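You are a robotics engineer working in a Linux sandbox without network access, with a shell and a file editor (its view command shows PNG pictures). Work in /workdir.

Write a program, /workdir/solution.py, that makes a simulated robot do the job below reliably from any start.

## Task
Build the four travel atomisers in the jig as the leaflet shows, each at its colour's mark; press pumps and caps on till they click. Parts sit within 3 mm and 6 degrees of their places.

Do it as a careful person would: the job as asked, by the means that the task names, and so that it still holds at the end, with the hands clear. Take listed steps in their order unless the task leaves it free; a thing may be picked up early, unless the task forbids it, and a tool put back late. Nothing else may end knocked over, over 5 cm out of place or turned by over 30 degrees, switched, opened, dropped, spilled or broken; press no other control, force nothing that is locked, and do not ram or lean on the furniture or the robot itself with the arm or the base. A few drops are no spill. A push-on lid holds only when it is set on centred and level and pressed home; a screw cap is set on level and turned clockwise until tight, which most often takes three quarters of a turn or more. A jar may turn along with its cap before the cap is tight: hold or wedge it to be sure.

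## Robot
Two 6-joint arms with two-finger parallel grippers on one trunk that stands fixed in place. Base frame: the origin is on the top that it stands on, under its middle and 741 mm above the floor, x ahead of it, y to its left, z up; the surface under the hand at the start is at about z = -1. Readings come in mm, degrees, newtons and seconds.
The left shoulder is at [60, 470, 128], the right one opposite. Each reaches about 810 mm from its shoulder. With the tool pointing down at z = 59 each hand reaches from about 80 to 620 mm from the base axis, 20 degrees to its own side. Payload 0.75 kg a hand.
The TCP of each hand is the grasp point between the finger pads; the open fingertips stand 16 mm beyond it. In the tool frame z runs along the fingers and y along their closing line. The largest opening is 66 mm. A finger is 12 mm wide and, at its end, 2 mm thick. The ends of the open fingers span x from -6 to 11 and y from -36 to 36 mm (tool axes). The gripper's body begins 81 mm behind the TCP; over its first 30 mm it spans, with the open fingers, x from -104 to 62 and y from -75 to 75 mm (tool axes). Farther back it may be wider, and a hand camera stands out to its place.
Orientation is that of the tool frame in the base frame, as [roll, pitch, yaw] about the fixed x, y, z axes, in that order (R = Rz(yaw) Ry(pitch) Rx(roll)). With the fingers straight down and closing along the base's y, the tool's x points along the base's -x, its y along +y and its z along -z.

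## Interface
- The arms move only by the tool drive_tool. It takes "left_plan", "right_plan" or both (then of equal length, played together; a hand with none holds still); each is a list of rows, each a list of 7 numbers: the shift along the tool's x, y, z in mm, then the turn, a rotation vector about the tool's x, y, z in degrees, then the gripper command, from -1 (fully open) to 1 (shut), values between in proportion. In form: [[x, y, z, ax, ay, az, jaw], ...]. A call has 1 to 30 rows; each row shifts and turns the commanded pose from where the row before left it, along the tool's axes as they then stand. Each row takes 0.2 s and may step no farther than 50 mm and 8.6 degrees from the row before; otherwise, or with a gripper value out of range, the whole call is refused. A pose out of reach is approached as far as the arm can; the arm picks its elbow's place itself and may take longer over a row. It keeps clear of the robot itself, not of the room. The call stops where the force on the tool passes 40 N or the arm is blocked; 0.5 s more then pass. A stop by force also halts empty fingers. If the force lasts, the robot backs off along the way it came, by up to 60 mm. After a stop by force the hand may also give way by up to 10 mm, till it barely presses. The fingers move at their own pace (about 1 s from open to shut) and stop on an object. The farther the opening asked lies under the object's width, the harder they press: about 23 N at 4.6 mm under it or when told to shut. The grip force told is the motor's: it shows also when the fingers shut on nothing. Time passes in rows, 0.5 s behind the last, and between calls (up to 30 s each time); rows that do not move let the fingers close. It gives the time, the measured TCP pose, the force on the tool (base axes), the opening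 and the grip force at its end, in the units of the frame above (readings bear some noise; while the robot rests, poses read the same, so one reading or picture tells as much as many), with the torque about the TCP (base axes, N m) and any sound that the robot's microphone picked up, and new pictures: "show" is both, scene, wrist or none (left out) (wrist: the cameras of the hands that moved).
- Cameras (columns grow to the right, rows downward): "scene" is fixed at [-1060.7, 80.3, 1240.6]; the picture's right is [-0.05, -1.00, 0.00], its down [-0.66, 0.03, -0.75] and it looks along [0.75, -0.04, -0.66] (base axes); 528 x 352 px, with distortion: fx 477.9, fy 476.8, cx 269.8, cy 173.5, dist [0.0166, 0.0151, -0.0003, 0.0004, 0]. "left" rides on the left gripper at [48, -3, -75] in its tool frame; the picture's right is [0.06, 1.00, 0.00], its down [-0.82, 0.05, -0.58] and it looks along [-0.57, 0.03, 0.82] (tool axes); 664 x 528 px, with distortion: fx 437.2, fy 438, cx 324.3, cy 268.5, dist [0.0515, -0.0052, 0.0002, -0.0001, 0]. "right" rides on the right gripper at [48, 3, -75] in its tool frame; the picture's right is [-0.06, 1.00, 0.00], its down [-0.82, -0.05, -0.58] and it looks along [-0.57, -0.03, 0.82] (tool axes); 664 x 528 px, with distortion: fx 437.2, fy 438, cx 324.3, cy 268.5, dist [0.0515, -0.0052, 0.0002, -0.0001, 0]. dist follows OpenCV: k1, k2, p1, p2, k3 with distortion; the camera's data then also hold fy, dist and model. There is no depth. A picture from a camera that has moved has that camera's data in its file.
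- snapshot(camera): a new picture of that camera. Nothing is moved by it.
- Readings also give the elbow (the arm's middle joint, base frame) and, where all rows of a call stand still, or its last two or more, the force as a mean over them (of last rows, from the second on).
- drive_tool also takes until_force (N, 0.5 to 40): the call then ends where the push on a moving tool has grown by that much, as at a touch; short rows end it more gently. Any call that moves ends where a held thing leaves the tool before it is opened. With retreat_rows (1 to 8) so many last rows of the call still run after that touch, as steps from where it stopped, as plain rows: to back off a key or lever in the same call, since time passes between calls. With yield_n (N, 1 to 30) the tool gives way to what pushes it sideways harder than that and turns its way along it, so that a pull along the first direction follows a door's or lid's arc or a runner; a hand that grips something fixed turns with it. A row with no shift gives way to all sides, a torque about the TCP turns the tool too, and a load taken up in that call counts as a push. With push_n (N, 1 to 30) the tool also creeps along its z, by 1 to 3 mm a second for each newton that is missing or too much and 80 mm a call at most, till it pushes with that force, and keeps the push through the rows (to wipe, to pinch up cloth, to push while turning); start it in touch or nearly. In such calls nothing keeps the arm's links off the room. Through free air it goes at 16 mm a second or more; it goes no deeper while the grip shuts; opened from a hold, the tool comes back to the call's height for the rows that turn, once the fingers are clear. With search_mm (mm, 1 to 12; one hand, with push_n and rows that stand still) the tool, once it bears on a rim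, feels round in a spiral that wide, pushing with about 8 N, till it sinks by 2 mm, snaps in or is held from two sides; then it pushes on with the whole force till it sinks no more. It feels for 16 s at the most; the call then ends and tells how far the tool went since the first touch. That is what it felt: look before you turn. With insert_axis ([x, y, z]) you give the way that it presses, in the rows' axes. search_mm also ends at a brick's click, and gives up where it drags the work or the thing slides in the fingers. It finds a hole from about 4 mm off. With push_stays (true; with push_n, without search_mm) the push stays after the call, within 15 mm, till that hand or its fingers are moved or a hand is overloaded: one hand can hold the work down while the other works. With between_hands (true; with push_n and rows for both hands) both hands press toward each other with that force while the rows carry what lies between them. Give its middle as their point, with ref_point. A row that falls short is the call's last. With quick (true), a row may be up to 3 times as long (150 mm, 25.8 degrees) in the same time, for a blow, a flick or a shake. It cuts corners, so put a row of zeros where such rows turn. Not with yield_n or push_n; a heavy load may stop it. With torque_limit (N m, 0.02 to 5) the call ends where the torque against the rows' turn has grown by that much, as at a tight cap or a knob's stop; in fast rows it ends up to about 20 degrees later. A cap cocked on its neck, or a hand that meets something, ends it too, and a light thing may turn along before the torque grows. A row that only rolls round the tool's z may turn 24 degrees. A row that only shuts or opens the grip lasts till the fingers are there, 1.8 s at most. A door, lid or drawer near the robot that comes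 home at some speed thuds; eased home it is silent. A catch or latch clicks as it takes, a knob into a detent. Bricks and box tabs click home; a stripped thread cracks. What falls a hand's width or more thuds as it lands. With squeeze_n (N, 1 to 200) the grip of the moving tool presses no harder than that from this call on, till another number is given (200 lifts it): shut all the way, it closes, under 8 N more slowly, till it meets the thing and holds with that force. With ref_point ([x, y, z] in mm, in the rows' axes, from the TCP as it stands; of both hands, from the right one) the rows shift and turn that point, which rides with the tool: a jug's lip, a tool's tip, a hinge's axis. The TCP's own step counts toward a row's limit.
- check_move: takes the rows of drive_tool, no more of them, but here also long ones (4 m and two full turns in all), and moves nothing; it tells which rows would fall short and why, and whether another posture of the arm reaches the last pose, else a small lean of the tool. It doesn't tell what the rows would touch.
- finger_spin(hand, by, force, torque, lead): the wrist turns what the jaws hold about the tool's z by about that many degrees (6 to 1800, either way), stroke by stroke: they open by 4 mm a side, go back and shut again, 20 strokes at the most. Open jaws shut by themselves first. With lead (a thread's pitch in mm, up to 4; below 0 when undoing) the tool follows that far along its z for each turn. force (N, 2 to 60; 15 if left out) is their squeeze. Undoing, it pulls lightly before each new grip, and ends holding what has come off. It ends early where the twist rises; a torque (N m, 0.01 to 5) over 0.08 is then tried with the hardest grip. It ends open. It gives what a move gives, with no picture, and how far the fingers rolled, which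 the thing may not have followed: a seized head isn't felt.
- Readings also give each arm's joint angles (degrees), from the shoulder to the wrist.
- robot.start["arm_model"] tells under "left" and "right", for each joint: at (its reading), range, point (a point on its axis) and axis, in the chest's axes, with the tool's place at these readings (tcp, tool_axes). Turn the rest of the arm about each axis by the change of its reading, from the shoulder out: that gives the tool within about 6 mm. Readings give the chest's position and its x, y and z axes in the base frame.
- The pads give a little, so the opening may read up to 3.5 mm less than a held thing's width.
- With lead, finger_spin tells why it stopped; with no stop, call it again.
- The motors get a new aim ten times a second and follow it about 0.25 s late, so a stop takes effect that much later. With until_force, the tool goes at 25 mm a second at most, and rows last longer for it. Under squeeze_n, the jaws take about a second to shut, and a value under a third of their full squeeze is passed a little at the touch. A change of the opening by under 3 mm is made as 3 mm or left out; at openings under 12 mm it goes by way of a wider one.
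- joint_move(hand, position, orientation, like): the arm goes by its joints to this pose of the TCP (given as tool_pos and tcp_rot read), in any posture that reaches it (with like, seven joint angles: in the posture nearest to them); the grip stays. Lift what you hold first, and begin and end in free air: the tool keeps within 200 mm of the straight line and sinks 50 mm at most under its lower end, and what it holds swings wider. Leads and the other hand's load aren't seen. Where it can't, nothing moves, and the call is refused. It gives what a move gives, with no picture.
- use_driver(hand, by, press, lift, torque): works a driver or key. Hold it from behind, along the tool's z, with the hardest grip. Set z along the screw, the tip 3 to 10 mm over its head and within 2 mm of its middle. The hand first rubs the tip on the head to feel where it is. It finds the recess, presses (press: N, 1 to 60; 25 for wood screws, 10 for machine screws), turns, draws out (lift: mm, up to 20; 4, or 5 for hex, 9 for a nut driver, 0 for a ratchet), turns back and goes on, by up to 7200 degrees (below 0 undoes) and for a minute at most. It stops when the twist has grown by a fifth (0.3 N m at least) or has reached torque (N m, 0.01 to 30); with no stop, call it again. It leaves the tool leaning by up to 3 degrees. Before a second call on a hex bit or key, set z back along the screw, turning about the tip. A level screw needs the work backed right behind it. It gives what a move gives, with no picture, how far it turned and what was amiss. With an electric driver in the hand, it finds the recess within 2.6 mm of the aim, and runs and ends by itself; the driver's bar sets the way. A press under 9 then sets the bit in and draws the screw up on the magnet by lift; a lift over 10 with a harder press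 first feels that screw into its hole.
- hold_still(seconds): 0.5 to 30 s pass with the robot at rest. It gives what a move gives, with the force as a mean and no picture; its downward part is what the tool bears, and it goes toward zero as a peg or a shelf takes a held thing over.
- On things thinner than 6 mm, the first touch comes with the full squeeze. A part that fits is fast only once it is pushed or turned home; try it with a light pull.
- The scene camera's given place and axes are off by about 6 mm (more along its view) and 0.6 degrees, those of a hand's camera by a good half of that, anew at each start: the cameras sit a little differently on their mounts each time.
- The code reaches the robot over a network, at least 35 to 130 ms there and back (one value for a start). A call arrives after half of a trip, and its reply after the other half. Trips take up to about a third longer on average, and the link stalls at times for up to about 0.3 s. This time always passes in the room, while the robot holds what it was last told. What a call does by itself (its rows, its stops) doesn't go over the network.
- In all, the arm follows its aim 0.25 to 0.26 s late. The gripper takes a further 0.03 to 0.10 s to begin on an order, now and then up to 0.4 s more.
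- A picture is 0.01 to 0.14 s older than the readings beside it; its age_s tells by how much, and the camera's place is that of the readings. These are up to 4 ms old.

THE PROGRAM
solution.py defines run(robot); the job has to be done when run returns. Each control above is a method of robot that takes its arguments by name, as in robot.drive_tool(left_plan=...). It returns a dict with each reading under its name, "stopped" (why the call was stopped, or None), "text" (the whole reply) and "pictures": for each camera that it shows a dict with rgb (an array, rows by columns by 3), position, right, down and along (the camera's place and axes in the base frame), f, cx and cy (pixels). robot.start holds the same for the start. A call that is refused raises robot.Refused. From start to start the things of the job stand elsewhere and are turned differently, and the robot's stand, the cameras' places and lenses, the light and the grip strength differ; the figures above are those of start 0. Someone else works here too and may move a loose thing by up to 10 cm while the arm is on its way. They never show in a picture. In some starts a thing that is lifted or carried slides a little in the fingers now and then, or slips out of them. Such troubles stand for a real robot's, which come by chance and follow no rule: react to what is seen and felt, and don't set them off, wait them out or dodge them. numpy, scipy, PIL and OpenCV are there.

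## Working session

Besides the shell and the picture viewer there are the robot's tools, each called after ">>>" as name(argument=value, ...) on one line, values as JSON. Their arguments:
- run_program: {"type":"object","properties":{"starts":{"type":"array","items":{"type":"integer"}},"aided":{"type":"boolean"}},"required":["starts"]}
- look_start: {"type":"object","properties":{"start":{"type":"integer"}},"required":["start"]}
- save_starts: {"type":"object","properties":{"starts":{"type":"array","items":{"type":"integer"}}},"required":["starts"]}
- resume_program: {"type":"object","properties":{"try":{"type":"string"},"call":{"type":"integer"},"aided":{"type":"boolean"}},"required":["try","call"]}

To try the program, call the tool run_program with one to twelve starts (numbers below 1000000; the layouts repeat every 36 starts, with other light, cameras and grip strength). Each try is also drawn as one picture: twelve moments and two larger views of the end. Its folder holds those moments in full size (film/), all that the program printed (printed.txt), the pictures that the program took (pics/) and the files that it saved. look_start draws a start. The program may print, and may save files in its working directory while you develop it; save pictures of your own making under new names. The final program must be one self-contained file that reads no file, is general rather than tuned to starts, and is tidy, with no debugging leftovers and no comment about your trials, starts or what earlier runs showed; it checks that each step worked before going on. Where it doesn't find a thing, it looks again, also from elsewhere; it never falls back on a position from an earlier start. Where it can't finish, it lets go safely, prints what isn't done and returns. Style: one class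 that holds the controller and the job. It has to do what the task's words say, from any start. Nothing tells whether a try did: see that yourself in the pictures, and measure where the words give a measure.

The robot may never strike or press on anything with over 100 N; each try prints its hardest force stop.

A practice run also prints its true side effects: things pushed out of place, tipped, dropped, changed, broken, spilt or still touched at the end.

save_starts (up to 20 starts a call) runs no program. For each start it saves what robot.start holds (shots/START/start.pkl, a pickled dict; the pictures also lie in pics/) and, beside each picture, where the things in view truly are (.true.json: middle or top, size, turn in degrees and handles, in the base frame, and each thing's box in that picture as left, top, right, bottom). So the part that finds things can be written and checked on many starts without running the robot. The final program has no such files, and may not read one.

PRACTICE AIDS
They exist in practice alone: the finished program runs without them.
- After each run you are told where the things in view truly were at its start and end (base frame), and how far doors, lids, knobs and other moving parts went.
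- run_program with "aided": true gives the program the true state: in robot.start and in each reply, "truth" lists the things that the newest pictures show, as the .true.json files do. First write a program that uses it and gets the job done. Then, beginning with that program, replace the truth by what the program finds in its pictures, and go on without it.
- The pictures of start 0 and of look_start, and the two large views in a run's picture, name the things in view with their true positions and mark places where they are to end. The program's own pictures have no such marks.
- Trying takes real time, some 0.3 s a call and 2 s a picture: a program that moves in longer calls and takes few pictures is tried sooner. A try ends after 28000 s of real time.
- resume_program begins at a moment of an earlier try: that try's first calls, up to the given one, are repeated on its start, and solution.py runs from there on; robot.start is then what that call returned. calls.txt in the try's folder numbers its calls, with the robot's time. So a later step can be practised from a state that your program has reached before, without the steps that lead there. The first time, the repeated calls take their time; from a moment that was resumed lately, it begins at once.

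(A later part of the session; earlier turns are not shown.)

```bash
cd /workdir; sed -n 520,960p dev/job.py
```

```text
        surplus = joints - inverse(hand, self.sent[hand]) - sag(joints) + way * friction(joints) - self.drift[hand]
        self.drift[hand] = np.clip(self.drift[hand] + 0.35 * np.abs(way) * np.clip(surplus, -0.4, 0.4), -0.8, 0.8)

    def set_jaws(self, hand, opening):
        self.jaw[hand] = opening
        self.drive(hand, [self.sent[hand]] * 3)

    def joint_step(self, hand, point, goal):
        """The change of waist, shoulder and one wrist joint that brings a point of the tool toward the goal,
        and how far each of these moves it."""
        slopes, step = self.slopes(hand, self.joints(hand), point), np.zeros(6)
        by_roll, by_pitch = [0, 1, 3], [0, 1, 4]
        used = by_roll if abs(det(slopes[:, by_roll])) > 2 * abs(det(slopes[:, by_pitch])) else by_pitch
        step[used] = solve(slopes[:, used], goal - apply(self.tool(hand), point))
        step /= max(1, np.abs(step).max() / 3)
        return step, np.abs(step) * norm(slopes, axis=0)

    def slopes(self, hand, joints, point):
        """How a point of the tool moves with each joint, mm a degree."""
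        places = np.array([apply(self.tool(hand, joints + 0.1 * change), point) for change in np.eye(7, 6)])
        return (places[:6] - places[6]).T / 0.1

    def nudge(self, hand, step):
        """Turns some joints a little and leaves the rest to stick; learns how the command drifts."""
        before, way = self.joints(hand), np.sign(step)
        command = self.neutral(hand, before + step) + friction(before) * np.where(way, way, [0, 0.4, 0, 0, 0, 0])
        if self.drive_joints(hand, [command]):
            change = self.joints(hand) - before
            moved = np.abs(change) > [0.06, 0.1, 0.15, 0.12, 0.15, 0.2]
            self.drift[hand] -= ~moved * way * [0.035, 0.15, 0, 0.07, 0.07, 0]
            self.learn_drift(hand, moved * np.sign(change))

    def align(self, hand, point, goal, tolerance):
        """Brings a point of the tool to where turning the shoulder alone will lower it on to the goal."""
        for attempt in range(12):
            step, lengths = self.joint_step(hand, point, goal)
            if attempt and norm(lengths[[0, 3, 4]]) < tolerance * (1 + attempt / 10):
                break
            self.nudge(hand, step * (lengths > 0.6 * tolerance) * [1, 0, 0, 1, 1, 0])

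    def rise(self, hand, point, height):
        """Lifts a point of the tool by the shoulder alone till it is above that height."""
        for _ in range(6):
            if apply(self.tool(hand), point)[2] < height:
                self.nudge(hand, np.eye(6)[1] * -0.25)

    def sink(self, hand, point, height, depth=0.0):
        """Lowers a point of the tool by the shoulder alone to that height, and so much deeper unless something
        bears it; gives how far it falls short."""
        drift, stuck = self.drift[hand].copy(), 0
        gap = lowest = apply(self.tool(hand), point)[2] - height + depth
        while gap > 1 and stuck < (5 if gap > depth + 3 else 3):
            rate = -self.slopes(hand, self.joints(hand), point)[2, 1]
            self.nudge(hand, np.eye(6)[1] * np.clip(gap / rate, 0.15 * (1 + stuck), 0.45))
            gap = apply(self.tool(hand), point)[2] - height + depth
            stuck, lowest = 0 if gap < lowest - 0.7 else stuck + 1, min(gap, lowest)
        if stuck:
            self.drift[hand] = drift
        return gap

    # ---------------------------------------------------- keeping clear

    def slab(self, height):
        """All the room up to this height over the table."""
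        return box(shift(z=self.table + height - 50), (2000, 2000, 50))

    def jig_block(self):
        return box(self.jig @ shift(JIG_X, 0, -9), JIG_HALF)

    def obstacles(self, without=(), guesses=True):
        """Solids for all that is known on the table, and for the room that what isn't found yet may take."""
        solids = [cylinder(shift(), -20, 42, 54), cylinder(shift(), 42, 140, 45), cylinder(shift(), 140, 900, 32)]
        for hand in SIDE:
            base = shift(*shoulder(hand)[:2])
            solids += [cylinder(base, -20, 70, 80), cylinder(base, 70, 150, 104)]
        for name, pose in self.fixtures.items():
            solids += placed(SHAPES[name].solids, pose)
        for part in self.parts:
            if part.pose is not None and not any(part is other for other in without):
                solids += placed(SHAPES[part.kind].solids, part.pose)
        if self.jig is not None:
            solids += [self.jig_block(), box(self.jig @ shift(JIG_X, 0, -17), (24, 132, 4))]
        if guesses and "leaflet" not in self.fixtures:
            solids += [box(shift(720, 0, 0), (300, 450, 270)), box(shift(650, 0, 0), (300, 450, 150))]
        return solids

    def clearance(self, hand, postures, solids, opening=FULL_OPENING, load=None):
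        """The room between the solids and the forearm, hand and load, for each posture."""
        balls = hand_balls(round(opening))
        if load is not None:
            balls = np.vstack([balls] + [[*apply(load.held, [0, 0, height]), radius]
                                         for low, high, radius in SHAPES[load.part.kind].sections
                                         for height in np.linspace(low + radius / 2, high - radius / 2, 4)])
        centres = []
        for joints in postures:
            elbow, tool = arm_frames(hand, self.true_joints(hand, joints))
            centres += [apply(tool, balls[:, :3]), elbow[:3, 3] + np.outer(np.arange(0, 300, 50), elbow[:3, 2])]
        radii = np.append(balls[:, 3], np.full(6, 42))
        return (distance_to(solids, np.vstack(centres)).reshape(len(postures), -1) - radii).min(1)

    def route(self, hand, start, end):
        """Joint waypoints from start to end with the most room round the hand."""
        solids, load, opening = self.obstacles(), self.load[hand], max(self.opening(hand), self.jaw[hand])
        unseen = [self.slab(75 if self.missing() else 40)]
        ends = np.array([forward(hand, joints)[:2, 3] for joints in (start, end)])

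        def shortfall(waypoints):
            path = np.vstack([np.linspace(a, b, int(np.abs((b - a) / [2, 2, 2, 4, 4, 8]).max()) + 2)
                              for a, b in zip([start] + waypoints, waypoints)])
            away = norm(np.array([forward(hand, joints)[:2, 3] for joints in path])[:, None] - ends, axis=-1)
            lacks = []
            for things, climb in [(solids, 0.15), (unseen, 1.0)]:
                room = self.clearance(hand, path, things, opening, load)
                lacks.append(np.minimum((room[[0, -1]] - 3 + climb * away).min(1), 25) - room)
            return np.max(lacks)

        def by_way_of(first, hubs, last):
            return ([raised(hand, start, first)] if first > 0 else []) + hubs + (
                [raised(hand, end, last)] if last > 0 else []) + [end]

        def candidates():
            for first, last in [(0, 0), (40, 0), (0, 40), (40, 40), (90, 0), (0, 90), (90, 90), (140, 140)]:
                yield by_way_of(first, [], last)
            for _ in range(60):
                share, radius, height, first, last = self.random.uniform([0, 170, 190, -40, -40], [1, 400, 330, 120, 120])
                between = start + share * (end - start)
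                between[0] = min(between[0], self.random.uniform(45, 110))
                hub = inverse(hand, shift(*shoulder(hand)[:2]) @ turn(z=SIDE[hand] * between[0])
                              @ shift(radius, 0, height) @ turn(y=-10) @ DOWN @ turn(z=SIDE[hand] * between[5]))
                yield by_way_of(first, [hub], last)

        tried = []
        for waypoints in candidates():
            tried.append((shortfall(waypoints), waypoints))
            if tried[-1][0] <= 0:
                break
        lack, waypoints = min(tried, key=lambda each: each[0])
        if lack > 18:
            raise Setback("the %s arm finds no free way" % hand)
        return waypoints

    def travel(self, hand, joints):
        """Brings the arm to a posture through free air, with the other arm out of the way."""
        if self.active == OTHER[hand]:
            self.park(self.active)
        self.active = hand
        for _ in range(3):
            for waypoint in self.route(hand, self.joints(hand), joints):
                start = self.joints(hand)
                path = [self.lead(hand, start, start + share * (waypoint - start), 0.8) for share in (0.02, 1)]
                if not self.drive_joints(hand, path):
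                    break
            else:
                self.synchronise(hand, self.sent[hand])
                return
        raise Setback("the %s arm is blocked" % hand)

    def park(self, hand):
        self.travel(hand, PARKED)
        self.active = None

    def loose(self):
        """The parts that no hand holds."""
        return [part for part in self.parts if not any(load and load.part is part for load in self.load.values())]

    def vantages(self, hand, point, distance, lowest):
        """Postures, in random order, from which the hand's camera has the point in clear view."""
        solids = self.obstacles()
        screens = [solid for solid in solids if distance_to([solid], point[None])[0] > (24 if solid.round else 3)]
        for _ in range(2500):
            rotation = (turn(z=self.random.uniform(-180, 180)) @ turn(y=self.random.uniform(-40, 30))
                        @ turn(x=self.random.normal() * 10) @ DOWN)
            eye = point - apply(rotation @ turn(y=-18), [0, 0, distance * self.random.uniform(0.9, 1.1)])
            tool = shift(*(eye - apply(rotation, camera_mount(hand)[:3, 3]))) @ rotation
            joints = self.joints_for(hand, tool)
            if (within_limits(joints) and tool[2, 3] > self.table + lowest
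                    and self.clearance(hand, [joints], solids)[0] > 22
                    and not any(hidden_by(solid, eye, point[None], 2)[0] for solid in screens)):
                yield Record(hand=hand, joints=joints, sight=unit(point - eye))

    def look_at(self, point, distance, hands=SIDE, lowest=120, cost=None):
        """Goes to the handiest vantage of a point and takes a picture; None where there is no vantage."""
        point = np.array(point, float)

        def effort(vantage):
            change = np.abs((vantage.joints - self.joints(vantage.hand)) * [1, 1, 1, 0.7, 0.7, 0.5]).max()
            return (change + 60 * (vantage.hand != self.active)) / 100 + (cost(vantage) if cost else 0)

        options = [each for hand in hands for each in islice(self.vantages(hand, point, distance, lowest), 60)]
        if not options:
            return None
        best = min(options, key=effort)
        self.jaw[best.hand] = FULL_OPENING
        self.travel(best.hand, best.joints)
        return self.look(best.hand)

    # -------------------------------------------------------------- seeing

    def look(self, hand):
        """Takes a picture with the hand at rest."""
        self.drive(hand, [self.sent[hand]] * 2, show="wrist")
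        pictures = self.reading.get("pictures") or self.robot.snapshot(camera=hand)["pictures"]
        return self.make_view(hand, pictures[hand])

    def make_view(self, hand, picture):
        view = Record(hand=hand, joints=self.joints(hand), opening=self.opening(hand),
                      focal=np.array([picture["f"], picture.get("fy", picture["f"])]),
                      centre=np.array([picture["cx"], picture["cy"]]),
                      distortion=np.array(picture.get("dist", np.zeros(5)), float))
        raw = np.asarray(picture["rgb"])
        view.free = self.finger_mask(view, raw.shape[:2])
        if hand not in self.white:
            pixels = raw[view.free > 0][::7].astype(float) + 1
            pixels = pixels[(pixels.max(1) < 250) & (pixels.min(1) > 50)]
            self.white[hand] = np.median(pixels / pixels.mean(1, keepdims=True), 0)
        view.rgb = cv2.transform(raw, np.diag(self.white[hand].min() / self.white[hand]))
        view.light = np.median(view.rgb[view.free > 0][::9].max(1))
        return view

    def finger_mask(self, view, shape):
        """255 where the fingers leave the picture free."""
        mask = np.full(shape, 255, np.uint8)
        calibrated = any(seen.view.hand == view.hand for seen in self.jig_sightings)
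        margin = 1.2 if calibrated else 5.0
        blade = np.vstack([grid([-3 - margin, 8 + margin], [-margin, 2 + margin], [16.5 + margin]),
                           grid([-22 - margin, 24 + margin], [4.5 - margin, 24 + margin], [-48])])
        root = grid([-22 - margin, 25.5 + margin], [4.5 - margin, 26], [-48, -60])
        for side in (-1, 1):
            for corners in (blade, root):
                corners = (corners + [0, view.opening / 2, 0]) * [1, side, 1]
                blank(mask, self.project(view, apply(inv(self.mount(view.hand)), corners)))
        mask[:2] = mask[-2:] = mask[:, :2] = mask[:, -2:] = 0
        return mask

    @staticmethod
    def project(view, points):
        """Pixels of points given in the camera's frame."""
        flat = points[..., :2] / np.maximum(points[..., 2:], 1.0)
        square = np.minimum((flat ** 2).sum(-1, keepdims=True), 1.2)
        return flat * (1 + view.distortion[0] * square + view.distortion[1] * square ** 2) * view.focal + view.centre

    def on_plane(self, view, pixels, height):
        """Where the rays of these pixels meet a level plane."""
        bent = (np.asarray(pixels, float) - view.centre) / view.focal
        flat = bent
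        for _ in range(3):
            square = (flat ** 2).sum(-1, keepdims=True)
            flat = bent / (1 + view.distortion[0] * square + view.distortion[1] * square ** 2)
        camera = self.camera(view)
        rays = np.concatenate([flat, np.ones_like(square)], -1) @ camera[:3, :3].T
        return camera[:3, 3] + rays * (height - camera[2, 3]) / np.minimum(rays[..., 2:], -0.05)

    @staticmethod
    def colour_mask(view, colour, saturation=0.3):
        """1 where the picture has the colour, fading to 0."""
        return coloured(view, cv2.GaussianBlur(view.rgb.astype(np.float32), (0, 0), 0.9), colour, saturation)

    def match_edges(self, view, image, seen_from, points, tangents, reach, signed):
        """Seeks the picture's edge across each model point: its pixel, normal and strength."""
        pixels = self.project(view, apply(seen_from, points))
        along = unit(self.project(view, apply(seen_from, points + 0.1 * tangents)) - pixels)
        normals = np.stack([along[:, 1], -along[:, 0]], -1)
        offsets = np.arange(-reach - 1.5, reach + 1.6, 0.5)
        line = pixels[:, None] + offsets[:, None] * normals[:, None]
        profile = sample(image, line)
        slope = profile[:, 4:] - profile[:, :-4]
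        slope = slope if signed else norm(slope, axis=-1)
        offsets = offsets[3:-3]
        before, peak, after = slope[:, :-2], slope[:, 1:-1], slope[:, 2:]
        merit = np.where((peak >= before) & (peak > after), peak, 0) / (1 + (offsets / reach) ** 2)
        best = np.arange(len(points)), merit.argmax(1)
        bend = np.minimum(before[best] - 2 * peak[best] + after[best], -1e-6)
        found = offsets[best[1]] + np.clip(0.25 * (before[best] - after[best]) / bend, -0.5, 0.5)
        strength = merit[best] * (sample(view.free, line).min(1) == 255)
        return pixels + found[:, None] * normals, normals, strength

    def edge_equations(self, view, seen_from, points, pixels, normals):
        """Misfit of model points across their edges, and its slope by the model's own shift and turn."""
        local = apply(seen_from, points)
        misfit = ((self.project(view, local) - pixels) * normals).sum(1)
        pull = np.column_stack([normals, -(normals * local[:, :2]).sum(1) / local[:, 2]])
        pull = (pull * view.focal[0] / local[:, 2:]) @ seen_from[:3, :3]
        return misfit, np.hstack([pull, np.radians(np.cross(points, pull))])

    def fit(self, shape, pose, views, pivot, doubt, screens=(), held=False):
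        """Fits a shape's pose to pictures; returns it and the share of its outline that agrees.

        doubt bounds the shift and turn along the pivot's axes. With held, poses are in the tool's frame.
        """
        doubt = np.array(doubt, float) + 0.01
        offset = inv(pivot) @ pose
        cameras = [self.mount(view.hand) if held else self.camera(view) for view in views]
        images = [cv2.GaussianBlur(view.rgb.astype(np.float32), (0, 0), 0.8) for view in views]

        def shown(view, camera, change):
            now = pivot @ to_pose(change) @ offset
            points, tangents = outline(shape, (inv(now) @ camera)[:3, 3])
            clear = sample(view.free, self.project(view, apply(inv(camera) @ now, points))) == 255
            for solid in screens:
                clear &= ~hidden_by(solid, camera[:3, 3], apply(now, points), -0.3)
            return apply(offset, points[clear]), tangents[clear] @ offset[:3, :3].T

        def refine(change):
            prior, agreeing = np.diag((2 / doubt) ** 2), []
            for reach in (7, 5, 3, 2, 2):
                matches = []
                for view, camera, image in zip(views, cameras, images):
                    points, tangents = shown(view, camera, change)
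                    if len(points) > 12:
                        seen_from = inv(camera) @ pivot
                        matches.append((view, seen_from, points, *self.match_edges(
                            view, image, seen_from @ to_pose(change), points, tangents, reach, False)))
                if not matches:
                    return pose, 0.0
                for _ in range(2):
                    information, pull, agreeing = prior, prior @ change, []
                    for view, seen_from, points, pixels, across, strength in matches:
                        misfit, slope = self.edge_equations(view, seen_from @ to_pose(change), points, pixels, across)
                        weight = np.clip((strength - 4) / 16, 0, 1) / (1 + (3 * misfit / reach) ** 2)
                        information = information + slope.T * weight @ slope
                        pull = pull + slope.T @ (weight * misfit)
                        agreeing.append((strength > 7) & (np.abs(misfit) < 1.2))
                    change = change - solve(information, pull)
            return pivot @ to_pose(change) @ offset, np.concatenate(agreeing).mean()

        points, tangents = shown(views[-1], cameras[-1], np.zeros(6))
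        starts = self.likely_changes(views[-1], inv(cameras[-1]) @ pivot, points, tangents, doubt)
        return max((refine(change) for change in starts), key=lambda result: result[1])

    def likely_changes(self, view, seen_from, points, tangents, doubt):
        """Tries a grid of shifts and turns of an outline; gives the few that meet the most contrast."""
        if len(points) < 12:
            return [np.zeros(6)]
        points, tangents = points[::len(points) // 90 + 1], tangents[::len(points) // 90 + 1]
        pixels = self.project(view, apply(seen_from, points))
        across = unit(self.project(view, apply(seen_from, points + 0.1 * tangents)) - pixels)[:, ::-1] * [1, -1]
        rate = np.sqrt((self.edge_equations(view, seen_from, points, pixels, across)[1] ** 2).mean(0)) + 1e-6
        step = 2.0
        while np.prod(2 * np.floor(doubt * rate / step) + 1) > 3000:
            step *= 1.15
        changes = grid(*[np.arange(-count, count + 1) for count in np.floor(doubt * rate / step)]) * step / rate
        turns = Rotation.from_rotvec(changes[:, 3:], degrees=True).as_matrix()
        pixels = self.project(view, apply(seen_from, points @ turns.transpose(0, 2, 1) + changes[:, None, :3]))
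        image = cv2.GaussianBlur(view.rgb.astype(np.float32), (0, 0), 1.0)
        contrast = norm(sample(image, pixels + step * across) - sample(image, pixels - step * across), axis=-1)
        scores = np.where(sample(view.free, pixels) == 255, contrast / (contrast + 25), 0.3).mean(1)
        likely = []
        while len(likely) < 3 and scores.max() > 0:
            likely.append(changes[scores.argmax()])
            scores[norm(pixels - pixels[scores.argmax()], axis=-1).mean(1) < 2.5 * step] = 0
        return likely

    # ------------------------------------------------- jig and calibration

    def jig_contrast(self, view, pose, moves):
        """How well the picture shows the jig's edges for each shift of this pose."""
        seen_from = inv(self.camera(view)) @ pose
        points, normals = jig_edges(inv(seen_from)[:3, 3])
        weight = np.where(points[::2, 2] > 0, 1.0, 0.4)
        light = np.log(cv2.GaussianBlur(view.rgb.max(2).astype(np.float32), (0, 0), 1.2) + 10)
        bright, dark = (self.project(view, apply(seen_from, (points + side * normals)[::2] + moves[:, None]))
                        for side in (1.8, -1.8))
        free = np.minimum(sample(view.free, bright), sample(view.free, dark)) == 255
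        return (np.clip(sample(light, bright) - sample(light, dark), -0.3, 0.3) * free) @ weight / (0.3 * weight.sum())

    def spot_jig(self, view):
        """The best guess at the jig in this picture, starting from any of its marks: (score, pose)."""
        best = 0.0, None
        moves = grid([-2, 0, 2], [-2, 0, 2], [0])
        for colour in COLOURS:
            mask = (self.colour_mask(view, colour, 0.18) > 0.5) & (view.free > 0)
            for contour in cv2.findContours(mask.astype(np.uint8), cv2.RETR_EXTERNAL, cv2.CHAIN_APPROX_SIMPLE)[0]:
                if cv2.contourArea(contour) < 60:
                    continue
                for height in self.table + np.array([8, 20, 32]):
                    flat = self.on_plane(view, contour[:, 0], height)[:, :2].astype(np.float32)
                    middle, size, angle = cv2.minAreaRect(flat)
                    if not (24 < max(size) < 38 and 4 < min(size) < 13):
                        continue
                    angle += 90 * (size[0] > size[1])
                    for yaw, y in grid(angle + np.array([-2, 0, 2, 178, 180, 182]), HOLE_Y):
                        pose = shift(*middle, height) @ turn(z=yaw) @ shift(-MARK_X, -y)
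                        scores = self.jig_contrast(view, pose, moves)
                        if scores.max() > best[0]:
                            best = scores.max(), pose @ shift(*moves[scores.argmax()])
        return best

    def read_marks(self, view, seen_from):
        """The colour of the mark at each hole; None where it doesn't show."""
        pixels = self.project(view, apply(seen_from, grid([MARK_X], HOLE_Y, [MARK_Z])[:, None]
                                          + grid([-1.5, 1.5], np.linspace(-12, 12, 7), [0])))
        shares = np.array([(sample(self.colour_mask(view, colour, 0.13), pixels) * (sample(view.free, pixels) == 255)).mean(1)
                           for colour in COLOURS])
        return [COLOURS[share.argmax()] if share.max() > 0.4 else None for share in shares.T]

    def sight_jig(self, view, pose, doubt, screens=()):
        """Measures the jig's pose in a picture, up to doubt mm from where it is expected, and keeps it."""
        if doubt > 3:
            span = np.arange(-doubt, doubt + 1, 2.0)
            moves = grid(span, span, np.linspace(-0.5, 0.5, 5) * doubt)
            pose = pose @ shift(*moves[self.jig_contrast(view, pose, moves).argmax()])
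        start = inv(self.camera(view)) @ pose
        points, normals = jig_edges(inv(start)[:3, 3])
        clear = sample(view.free, self.project(view, apply(start, points))) == 255
        for solid in screens:
            clear &= ~hidden_by(solid, self.camera(view)[:3, 3], apply(pose, points))
        if clear.sum() < 50:
            return False
        points, tangents = points[clear], np.cross(normals[clear], [0, 0, 1])
        light = cv2.GaussianBlur(view.rgb.max(2).astype(np.float32), (0, 0), 0.7)
        prior, change = np.diag(np.array([1, 1, 1, 4, 4, 4]) / doubt) ** 2, np.zeros(6)
        for reach in (8, 6, 4, 3, 2, 2) if doubt > 3 else (5, 3, 2, 2):
            pixels, across, strength = self.match_edges(
                view, light, start @ to_pose(change), points, tangents, reach, True)
            for _ in range(3):
                misfit, slope = self.edge_equations(view, start @ to_pose(change), points, pixels, across)
                weight = (strength > 4) / (1 + (4 * misfit / reach) ** 2)
                information = slope.T * weight @ slope
                change -= solve(information + prior, slope.T @ (weight * misfit) + prior @ change)
        agreeing = (strength > 4) & (np.abs(misfit) < 1)
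        if agreeing.sum() < 45 or agreeing.mean() < 0.55:
            return False
        marks = self.read_marks(view, start @ to_pose(change))
        if not self.marks and set(marks) == set(COLOURS):
            self.marks, self.jig = marks, pose
        if sum(1 if seen == known else -1 for seen, known in zip(marks, self.marks) if seen) <= 0:
            return False
        spread = inv(information + 1e-3 * np.eye(6)) + np.diag([0.2, 0.2, 0.3, 0.1, 0.4, 0.06]) ** 2
        self.jig_sightings.append(Record(view=Record(hand=view.hand, joints=view.joints),
                                         slope=None, seen=start @ to_pose(change), weight=np.linalg.cholesky(inv(spread)).T))
        return True

    def calibrate(self, afresh=False):
        """Fits the jig's place and the arms' joint offsets, give and camera mounts to all sightings."""
        usual = [0.6, 0.8, 0.8, 2, 2, 2, 0.01, 0.05, 0.1, 0.4, 0.4, 0.01, 2.5, 2.5, 3.5, 0.4, 0.4, 0.4]
        usual = np.array([1e3] * 4 + usual * 2)
        columns = {"left": np.arange(4, 22), "right": np.arange(22, 40)}

        def adopt(values):
            self.jig = shift(*values[:3]) @ turn(z=values[3])
            self.table = values[2] - JIG_HEIGHT
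```

```bash
cd /workdir; sed -n 960,1400p dev/job.py
```

```text
            self.table = values[2] - JIG_HEIGHT
            self.errors = {hand: values[columns[hand]] for hand in SIDE}

        def misfit(seen):
            return seen.weight @ to_vector(inv(self.camera(seen.view) @ seen.seen) @ self.jig)

        values = np.concatenate([self.jig[:3, 3], [bearing(self.jig[:, 0])], self.errors["left"], self.errors["right"]])
        for _ in range(2):
            information, pull = np.diag(usual ** -2.0), values / usual ** 2
            for seen in self.jig_sightings:
                adopt(values)
                seen.misfit = misfit(seen)
                if seen.slope is None or afresh:
                    seen.slope = np.zeros((6, len(values)))
                    for column in [0, 1, 2, 3, *columns[seen.view.hand]]:
                        adopt(values + 0.05 * (np.arange(len(values)) == column))
                        seen.slope[:, column] = (misfit(seen) - seen.misfit) / 0.05
            slopes = np.array([seen.slope for seen in self.jig_sightings])
            misfits = np.array([seen.misfit for seen in self.jig_sightings])
            trust = np.ones(len(slopes))
            for scale in (1000, 300, 100, 40, 40, 40):
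                step = solve(information + np.einsum("n,nij,nik->jk", trust, slopes, slopes),
                                       pull + np.einsum("n,nij,ni->j", trust, slopes, misfits))
                trust = 1 / (1 + ((misfits - slopes @ step) ** 2).sum(1) / scale) ** 2
            values = values - step
        adopt(values)

    def measure_jig(self, view):
        """Adds a picture of the bare jig to the calibration; tells whether it showed the jig well."""
        self.views.append(view)
        if self.jig is None or not self.sight_jig(view, self.jig, 16):
            score, view.jig_guess = self.spot_jig(view)
            if score < 0.2 or not self.sight_jig(view, view.jig_guess, 10):
                return False
        self.calibrate()
        return True

    def find_jig(self, hand):
        """Looks over the middle of the table until this hand's camera has measured the jig."""
        def broadside(vantage):
            return 2 * abs(forward(hand, vantage.joints)[0, 1]) + self.random.uniform(0, 0.3)

        for x, y in grid([240, 150, 340], [30, 170, -120]):
            point = [x, y, self.table] if self.jig is None else apply(self.jig, [0, 0, 6])
            for _ in range(3):
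                view = self.look_at(point, 320, [hand], 190, broadside)
                if view is not None and self.measure_jig(view):
                    return
                if view is None or view.jig_guess is None:
                    break
                point = apply(view.jig_guess, [0, 0, 6])
        raise Setback("the jig is not found")

    def learn_arm(self, hand):
        """Views the jig from all round, which tells the errors of this arm's readings."""
        self.find_jig(hand)
        rolls = np.linspace(-150, 150, 10) * (-1 if self.joints(hand)[5] > 0 else 1)
        for number, roll in enumerate([*rolls, *rolls[::-1]]):
            wanted = np.array([25 * (-1) ** number, 75 + 30 * (-1) ** (number // 2), roll])
            view = self.look_at(apply(self.jig, [0, 20 * self.random.normal(), 6]), 210, [hand], 110,
                                lambda vantage: norm((vantage.joints[3:] - wanted) / [30, 30, 20]))
            if view is not None:
                self.measure_jig(view)
            if number >= 9 and sum(seen.view.hand == hand for seen in self.jig_sightings) > 10:
                break
        self.calibrate(afresh=True)

    # ------------------------------------------------------ finding things

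    def pixels_of(self, view, points):
        """The pixels of points in the base frame, and which of them the picture shows."""
        pixels = self.project(view, apply(inv(self.camera(view)), points))
        return pixels, sample(view.free, pixels) == 255

    def mosaic(self, views, images, height):
        """The mean of the pictures' values over a level plane; what lies in that plane stays sharp."""
        cells = grid(MAP_X, MAP_Y, [self.table + height]).reshape(len(MAP_X), -1, 3)
        total, count = 0.0, 0.15
        for view, image in zip(views, images):
            pixels, shown = self.pixels_of(view, cells)
            weight = shown * unit(self.camera(view)[:3, 3] - cells)[..., 2] ** 2
            total, count = total + weight * sample(image, pixels), count + weight
        return (total / count).astype(np.float32)

    def best_place(self, stencil, yaws, allowed):
        """The pose on the table at which a stencil of (mosaic, points, weight) scores most: (score, pose)."""
        best = -np.inf, None
        for yaw in yaws:
            scores = np.where(allowed, 0.0, -9).reshape(len(MAP_X), -1)
            for mosaic, points, weight in stencil:
                kernel = np.zeros((121, 121), np.float32)
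                cells = np.round(apply(turn(z=yaw), points)[:, :2] / MAP_CELL).astype(int) + 60
                np.add.at(kernel, tuple(cells.T), weight / len(points))
                scores = scores + cv2.filter2D(mosaic, -1, kernel, borderType=cv2.BORDER_CONSTANT)
            if scores.max() > best[0]:
                row, column = np.unravel_index(scores.argmax(), scores.shape)
                best = scores.max(), shift(MAP_X[row], MAP_Y[column], self.table) @ turn(z=yaw)
        return best

    def clearest(self, views, points, count, screens=()):
        """The pictures that show these points best, the very best last."""
        merits = []
        for view in views:
            eye, shown = self.camera(view)[:3, 3], self.pixels_of(view, points)[1]
            for solid in screens if shown.any() else ():
                shown &= ~hidden_by(solid, eye, points, -1)
            merits.append((shown.mean() > 0.25) * shown.mean() ** 2 / norm(points.mean(0) - eye))
        return [views[index] for index in np.argsort(merits)[-count:] if merits[index] > 0]

    def confirm_fixture(self, name, pose, views, least):
        """Keeps a fixture's pose if at least this share of its outline agrees with the pictures."""
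        views = self.clearest(views, apply(pose, SHAPES[name].points), 4)
        guesses = [pose @ shift(along) for along in (0, -16, 16) if views]
        pose, agreement = max((self.fit(SHAPES[name], guess, views, guess, [9, 9, 0, 0, 0, 4]) for guess in guesses),
                              key=lambda fit: fit[1], default=(pose, 0.0))
        if agreement > least:
            self.fixtures[name] = pose
        return agreement > least

    def find_leaflet(self, views):
        """Seeks the row of dark drawings between blank paper low on the leaning board."""
        def lightness():
            for view in views:
                yield np.clip(np.log((view.rgb.max(2) + 5.0) / (view.light + 5)), -0.6, 0.1).astype(np.float32)

        stencil = []
        for rise, span, weight in [(22, (-200, 200), 0.6), (57, (-190, 85), -1), (108, (-200, -60), 0.6)]:
            points = apply(LEAFLET_LEAN, grid([0], np.linspace(*span, 40), [rise]))
            stencil.append((self.mosaic(views, lightness(), points[0, 2]), points, weight))
        score, pose = self.best_place(stencil, np.arange(-48, 49, 3), grid(MAP_X, MAP_Y)[:, 0] > self.jig[0, 3] + 40)
        if score > 0.33:
            self.confirm_fixture("leaflet", pose, views, 0.3)

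    def find_rack(self, name, views):
        """Seeks a wooden block of the rack's size."""
        half = SHAPES[name].solids[0].half
        wood = self.mosaic(views, (self.colour_mask(view, "gold", 0.24) for view in views), 2 * half[2] - 1)
        cells = grid(MAP_X, MAP_Y, [self.table + 20])
        allowed = (cells[:, 0] > 40) & (cells[:, 0] < 600) & (np.abs(cells[:, 1]) < 520)
        for other, pose in self.fixtures.items():
            allowed &= distance_to(placed(SHAPES[other].solids, pose), cells) > 20
        stencil = [(wood, rectangle(0, 0, 0, half + margin, 4)[0], weight) for margin, weight in [(-6, 1), (7, -1)]]
        for _ in range(3):
            score, pose = self.best_place(stencil, np.arange(0, 180, 4), allowed)
            if score < 0.3 or self.confirm_fixture(name, pose, views, 0.45):
                return
            allowed &= norm(cells[:, :2] - pose[:2, 3], axis=1) > 25

    def resting(self, kind, x, y, yaw=None):
        """The pose of a part with its middle over this place: upright, or lying with its top toward the yaw."""
        shape = SHAPES[kind]
        if yaw is None:
            return shift(x, y, self.table)
        return shift(x, y, self.table + shape.radius) @ turn(z=yaw) @ turn(y=90) @ shift(z=-shape.length / 2)

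    def patches(self, view, colour):
        """The patches of a colour in a picture, each as its extent in sixteen directions."""
        for saturation in (0.3, 0.66) if colour == "gold" else (0.26,):
            mask = ((self.colour_mask(view, colour, saturation) > 0.5) & (view.free > 0)).astype(np.uint8)
            if colour == "black":
                corners = apply(self.jig, grid(*[[-half - 1, half + 1] for half in JIG_HALF]) + [JIG_X, 0, -10])
                blank(mask, self.pixels_of(view, corners)[0])
            mask = cv2.morphologyEx(cv2.medianBlur(mask, 5), cv2.MORPH_CLOSE, np.ones((7, 7)))
            for contour in cv2.findContours(mask, cv2.RETR_EXTERNAL, cv2.CHAIN_APPROX_SIMPLE)[0]:
                if cv2.contourArea(contour) > 38:
                    yield extent_of(contour[:, 0])

    def patch_poses(self, view, part, supports):
        """Poses of the part on top of these solids that would explain patches of its colour: (mismatch, pose)."""
        low, high, radius = body_of(part.kind)
        body = np.vstack([radius * ring(16) + [0, 0, height] for height in (low, high)])
        stances = [range(0, 180, 10)] + [[None]] * (part.kind != "pump")
        for extent, support, yaws in product(self.patches(view, part.colour), supports, stances):
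            level, options = apply(inv(support.inverse), support.half)[2], []
            for yaw in yaws:
                pose = shift(z=level - self.table) @ self.resting(part.kind, 0, 0, yaw)
                middle = apply(pose, body.mean(0))
                place = self.on_plane(view, extent @ ring(16)[:, :2] / 8, middle[2])
                pose = shift(*(place - middle)) @ pose
                scale = norm(place - self.camera(view)[:3, 3]) / view.focal[0]
                overhang = distance_to([support], np.array([[*place[:2], level]]))[0]
                if overhang > 15 or not 0.6 * radius < extent.mean() * scale < high - low:
                    break
                gap = extent_of(self.pixels_of(view, apply(pose, body))[0]) - extent
                options.append((np.sqrt(gap.var() + 0.4 * gap.mean() ** 2) * scale, pose))
            if options:
                yield min(options, key=lambda option: option[0])

    def hollowness(self, view, part, pose, screens):
        """Above zero where the picture shows the part's open or closed end as the pose has it, else below."""
        shape, eye = SHAPES[part.kind], self.camera(view)[:3, 3]
        for height, outward, rim in [(0, -1, 11.4), (shape.length, 1, 11.4 if part.kind == "cap" else 9.7)]:
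            facing = outward * unit(eye - apply(pose, [0, 0, height])) @ pose[:3, 2]
            points = apply(pose, np.array([(rim - inset) * ring(24) for inset in (0, 2.9, 6.4)]) + [0, 0, height])
            pixels, shown = self.pixels_of(view, points)
            if facing > 0.35 and shown.all() and not any(hidden_by(solid, eye, points[0]).any() for solid in screens):
                light = np.log(np.median(sample(view.rgb, pixels), -1) + 4.0)
                darkening = np.median(light[0] - light[1:].min(0))
                is_open = (outward > 0) != (part.kind == "cap")
                weight = min(1, 400 * facing / norm(eye - points[0, 0]))
                return (weight if is_open else -weight) * np.clip((darkening - 0.36) / 0.18, -1, 1)
        return 0.0

    def banding(self, view, part, pose, screens):
        """Above zero where the picture shows a vial's white band at the end where the pose has it, else below."""
        eye, (low, high, radius) = self.camera(view)[:3, 3], body_of(part.kind)
        facing = pose @ turn(z=bearing(apply(inv(pose), eye)) - 30)
        points = apply(facing, [radius * ring(24)[:5] + [0, 0, height] for height in (high - 4, low + 4)])
        pixels, shown = self.pixels_of(view, points)
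        if not shown.all() or any(hidden_by(solid, eye, points, -1).any() for solid in screens):
            return 0.0
        neck, foot = np.median(np.log(sample(view.rgb, pixels)[..., 0] + 4.0), 1)
        return np.clip((neck - foot) / 0.35, -1, 1)

    def settle_on(self, part, pose, views, doubt):
        """Fits a part that rests near this pose to one hand's best pictures of it: (pose, agreement)."""
        shape, screens = SHAPES[part.kind], self.obstacles([part], guesses=False)
        middle, sway = middle_of(part, pose), 8 * (5 < slant(pose) < 80 or part.kind == "pump" and lying(pose))
        screens = [solid for solid in screens if distance_to([solid], middle[None])[0] < 200]
        views = self.clearest(views, apply(pose, shape.points[::5]), 3, screens)
        if not views:
            return pose, 0.0
        views = [view for view in views if view.hand == views[-1].hand]
        return self.fit(shape, pose, views, shift(*middle), [doubt, doubt, 2, sway, sway, 12 * lying(pose)], screens)

    def colour_share(self, part, pose, views, screens):
        """How much of the part's body has its colour, over all the pictures that should show it."""
        low, high, radius = body_of(part.kind)
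        across = np.linspace(-0.46, 0.46, 3) * radius
        points = apply(pose, grid(across, across, np.linspace(low + 4, high - 4, 5)))
        shares = [0.0]
        for view in self.clearest(views, points, 8, screens):
            pixels, shown = self.pixels_of(view, points)
            for solid in screens:
                shown &= ~hidden_by(solid, self.camera(view)[:3, 3], points)
            if shown.any():
                shares += [coloured(view, sample(view.rgb, pixels[None, shown]), part.colour, 0.2).mean()] * 8
        return np.mean(shares)

    def fit_patch(self, kind, pose, centre, views, doubt):
        """The best fit of a part of this kind that stands or lies as the pose does, with its body at the centre."""
        low, high, _ = body_of(kind)
        guesses = [shift(*centre) @ turn(z=bearing(pose[:3, 2]) + yaw) @ turn(y=90) @ shift(z=-(low + high) / 2)
                   for yaw in range(0, 360, 15 if kind == "pump" else 180)] if lying(pose) else [pose]
        return max((self.settle_on(Record(kind=kind), guess, views, doubt) for guess in guesses), key=lambda fit: fit[1])

    def find_coloured(self, part, views, supports, terms):
        """Seeks a part on top of these solids by its colour and its outline."""
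        (low, high, radius), solids = body_of(part.kind), self.obstacles([part], guesses=False)
        guesses = [(*each, self.camera(view)[:3, 3]) for view in views for each in self.patch_poses(view, part, supports)]
        tried, best = [], terms.outline
        for mismatch, pose, eye in sorted(guesses, key=lambda guess: guess[0]):
            centre = apply(pose, [[0, 0, (low + high) / 2]])
            if (mismatch > terms.mismatch or len(tried) >= terms.tries or any(norm(centre - other) < 7 for other in tried)
                    or not on_table(centre[0]) or distance_to(solids, centre)[0] < 0.6 * radius
                    or any(hidden_by(solid, eye, centre)[0] for solid in solids)
                    or self.colour_share(part, pose, views, solids) < terms.colour):
                continue
            tried.append(centre)
            fits = {kind: self.fit_patch(kind, pose, centre[0], views, terms.mismatch + 2)
                    for kind in KINDS if TINTS.get(kind) == TINTS.get(part.kind)}
            pose, agreement = fits[part.kind]
            usual = lying(pose) != (part.kind == "shell")
            rivalry = max(0, max(fit[1] for fit in fits.values()) - agreement - terms.habit * usual)
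            merit = agreement - terms.habit * (not usual) - 2 * rivalry
            if merit > best:
                best, part.pose, part.depth, part.sure = merit, pose, 0, part.kind == "pump"

    def know_ends(self, part, views):
        """Settles which way round a loose part is, if the pictures tell; False where they have turned it over."""
        if part.kind == "pump" or part.kind == "vial" and part.depth:
            return True
        sign, length = (self.banding, body_of("vial")[1]) if part.kind == "vial" else (self.hollowness, SHAPES[part.kind].length)
        evidence = sum(sign(view, part, part.pose, self.obstacles([part], guesses=False)) for view in views)
        if evidence < -0.5:
            part.pose = part.pose @ shift(z=length) @ turn(x=180)
        part.sure = part.sure or abs(evidence) > 0.5
        return evidence > -0.5

    def put(self, part, place):
        """Notes where a part is; None for a place that isn't known."""
        part.pose, part.depth, part.slot = (place.pose, place.depth, place.slot) if place else (None, 0, None)
        self.stacks = [[other for other in stack if other is not part] for stack in self.stacks]
        part.done = False
        if place and place.hole is not None:
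            self.stacks[place.hole].append(part)

    def study(self, views):
        """Seeks all that is still missing in these pictures."""
        if "leaflet" not in self.fixtures:
            self.find_leaflet(views)
        for kind in ("pump", "vial"):
            rack = kind + " rack"
            if rack not in self.fixtures:
                self.find_rack(rack, views)
                for part in self.parts:
                    if rack in self.fixtures and part.kind == kind and part.slot is not None:
                        self.put(part, self.slot(kind, part.slot))
        tops = [self.jig_block()] + [solid for name, pose in self.fixtures.items() if name != "leaflet"
                                     for solid in placed(SHAPES[name].solids, pose)]
        for part in self.loose():
            if part.pose is None and part.slot is None:
                self.find_coloured(part, views, [self.slab(0)], CLEAN_PATCH)
                if part.pose is None and part.misses:
                    self.find_coloured(part, views, [self.slab(0), *tops], RAGGED_PATCH)

    def missing(self):
        return len(self.fixtures) < 3 or any(part.pose is None for part in self.loose())

    def sweep(self, places, distance):
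        """Pictures from above of these places on the table."""
        views = [self.look_at([x, y, self.table], distance, ["left" if y > 0 else "right"], 0.55 * distance,
                              lambda vantage: 1 + vantage.sight[2]) for x, y in places]
        return [view for view in views if view is not None]

    def survey(self):
        """Maps the table: the leaflet, the racks and all the parts."""
        half = np.array([(110, 60), (50, 190), (100, 320), (260, 480), (440, 480), (300, 280), (480, 250), (470, 70), (280, 70)])
        for spread in (0, 45, 70):
            for hand in (self.active or "left", OTHER[self.active or "left"]):
                self.views += self.sweep(half * [1, -SIDE[hand]] + self.random.uniform(-spread, spread, half.shape), 360)
            self.study(self.views)
            self.views = self.views[-18:]
            if not self.missing():
                break
        self.views = []

    def side_views(self, point):
        """Two slanting pictures of a point from different sides."""
        views = []

        def cost(vantage):
            return 4 * abs(vantage.sight[2] + 0.65) + sum(
                2 * max(0, vantage.sight @ unit(point - self.camera(view)[:3, 3]) - 0.6) for view in views)

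        for _ in range(2):
            view = self.look_at(point, 200, [views[0].hand] if views else SIDE, 100, cost)
            views += [view] if view else []
        return views

    def spot_at(self, part, place):
        """Looks whether the part is in this place, has lodged above it or sticks aslant in its mouth."""
        views = self.side_views(apply(place.pose, [0, 0, SHAPES[part.kind].length]))
        guesses = [place.pose @ shift(z=up) for up in range(0, int(place.depth) + 3, 4)]
        guesses += [place.pose @ shift(z=place.depth - 6) @ turn(*tilt * axis) for tilt in (13, 27) for axis in ring(10)]
        part.pose = max((self.settle_on(part, guess, views, 3) for guess in guesses),
                        key=lambda fit: fit[1] - 0.1 * (slant(fit[0]) > 0.5))[0]
        if not self.recognise(part, views, 2):
            part.pose = None
            return False
        up = part.pose[2, 3] - place.pose[2, 3]
        self.put(part, place if up < 3 else place_at(part.pose, place.depth - up))
        return True

    def search(self, part, near):
        """Looks for a part that is not where it was: in the seats and slots there, round about, then all over."""
        part.misses += 1
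        if part.slot is not None and part.misses < 3:
            self.fixtures.pop(part.kind + " rack", None)
            part.pose = None
        else:
            self.put(part, None)
            for place in self.openings(part.kind):
                if norm(place.pose[:2, 3] - near[:2]) < 20 and self.spot_at(part, place):
                    return
        views = []
        for place in near[:2] + np.vstack([[0, 0], 90 * ring(4)[:, :2], 200 * ring(7)[:, :2]]):
            if on_table(place):
                views += self.sweep([place], 280)
                if len(views) > 1:
                    self.study(views[-4:])
            if part.pose is not None:
                return
        self.survey()

    def inspect(self, part):
        """Looks into the end of a lying part until it is known which way round it lies."""
        for _ in range(3):
            if part.pose is None or part.sure or not lying(part.pose):
                return
            middle = middle_of(part, part.pose)
            view = self.look_at(middle, 200, lowest=90, cost=lambda vantage: self.random.uniform(0, 0.3)
                                + 8 * max(0, 0.65 - abs(vantage.sight @ part.pose[:3, 2])))
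            if view is not None and self.recognise(part, [view], 7):
                self.know_ends(part, [view])
            elif view is not None:
                self.search(part, middle)

    def recognise(self, part, views, doubt):
        """Corrects a part's pose by these pictures; tells whether it is still there."""
        pose, agreement = self.settle_on(part, part.pose, views, doubt)
        there = agreement > BUILD[part.kind].match and (
            part.kind in TINTS or self.colour_share(part, pose, views[-1:], []) > 0.4)
        if there:
            part.pose = pose
        return there

    # ------------------------------------------------------------ planning

    def strain(self, joints):
        """A cost for postures that are stretched, twisted or near a joint's end."""
        room = np.minimum(joints - JOINT_LOW, JOINT_HIGH - joints)
        return (max(0, 68 - joints[2]) / 14) ** 2 + (joints[3] / 70) ** 2 + (joints[5] / 250) ** 2 + max(0, 1 - room.min() / 6)

    def best_hold(self, part, place, hand, lean, held, solids):
        """The easiest turn of the hand round a part that it holds so at this place; None where there is no room."""
        flat, options, best = lying(place.pose), [], None
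        outward = bearing(place.pose[:3, :3].T @ ([0, 0, -lean] if flat else place.pose[:3, 3] - shoulder(hand)))
        for spin in range(-30, 31, 10) if flat else range(-180, 180, 15):
            tool = place.pose @ turn(z=outward + spin) @ inv(held)
            postures = [self.joints_for(hand, tool)]
            if tool[2, 2] < -0.45 and within_limits(postures[0]):
                postures += [self.joints_for(hand, shift(z=up) @ tool @ shift(z=-back))
                             for up, back in [(0, 25), (0, 55), (20, 0), (place.depth + 25, 0)]]
                if all(within_limits(joints) for joints in postures):
                    options.append((max(map(self.strain, postures)) + flat * (spin / 12) ** 2, tool, postures))
        for cost, tool, postures in sorted(options, key=lambda option: option[0]):
            if best and cost >= best.cost:
                break
            room = min(self.clearance(hand, postures, solids, BUILD[part.kind].width + SPREAD).min(),
                       (apply(tool, HAND_BODY[:, :3])[:, 2] - HAND_BODY[:, 3]).min() - self.table - 6)
            cost += (max(0, 13 - room) / 6) ** 2 + 3 * max(0, 3 - room)
            if room > -2 and not (best and cost >= best.cost):
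                best = Record(hand=hand, lean=lean, tool=tool, held=held, cost=cost, place=place, room=room)
        return best

    def surroundings(self, part, place):
        return self.obstacles([part, *place.hosts]) + [self.slab(-8)]

    def grips(self, part, place, leans=LEANS):
        """The best hold on a part at a place, for each hand and each lean of the fingers from its axis."""
        solids, holds = self.surroundings(part, place), {}
        tilt = slant(place.pose)
        for hand, lean in product(SIDE, leans):
            held = inv(shift(z=BUILD[part.kind].grip) @ turn(y=-lean) @ DOWN @ shift(*-PINCH))
            hold = abs(abs(lean) - tilt) < 57 and self.best_hold(part, place, hand, lean, held, solids)
            if hold:
                hold.cost += ((abs(lean) - tilt if tilt > 45 else lean - 10) / 45) ** 2
                hold.cost += 0.4 * (part.kind in RACK_FLOOR and lean > 25) + self.random.uniform(0, 0.5 * part.misses)
                holds[hand, lean] = hold
        return holds
```

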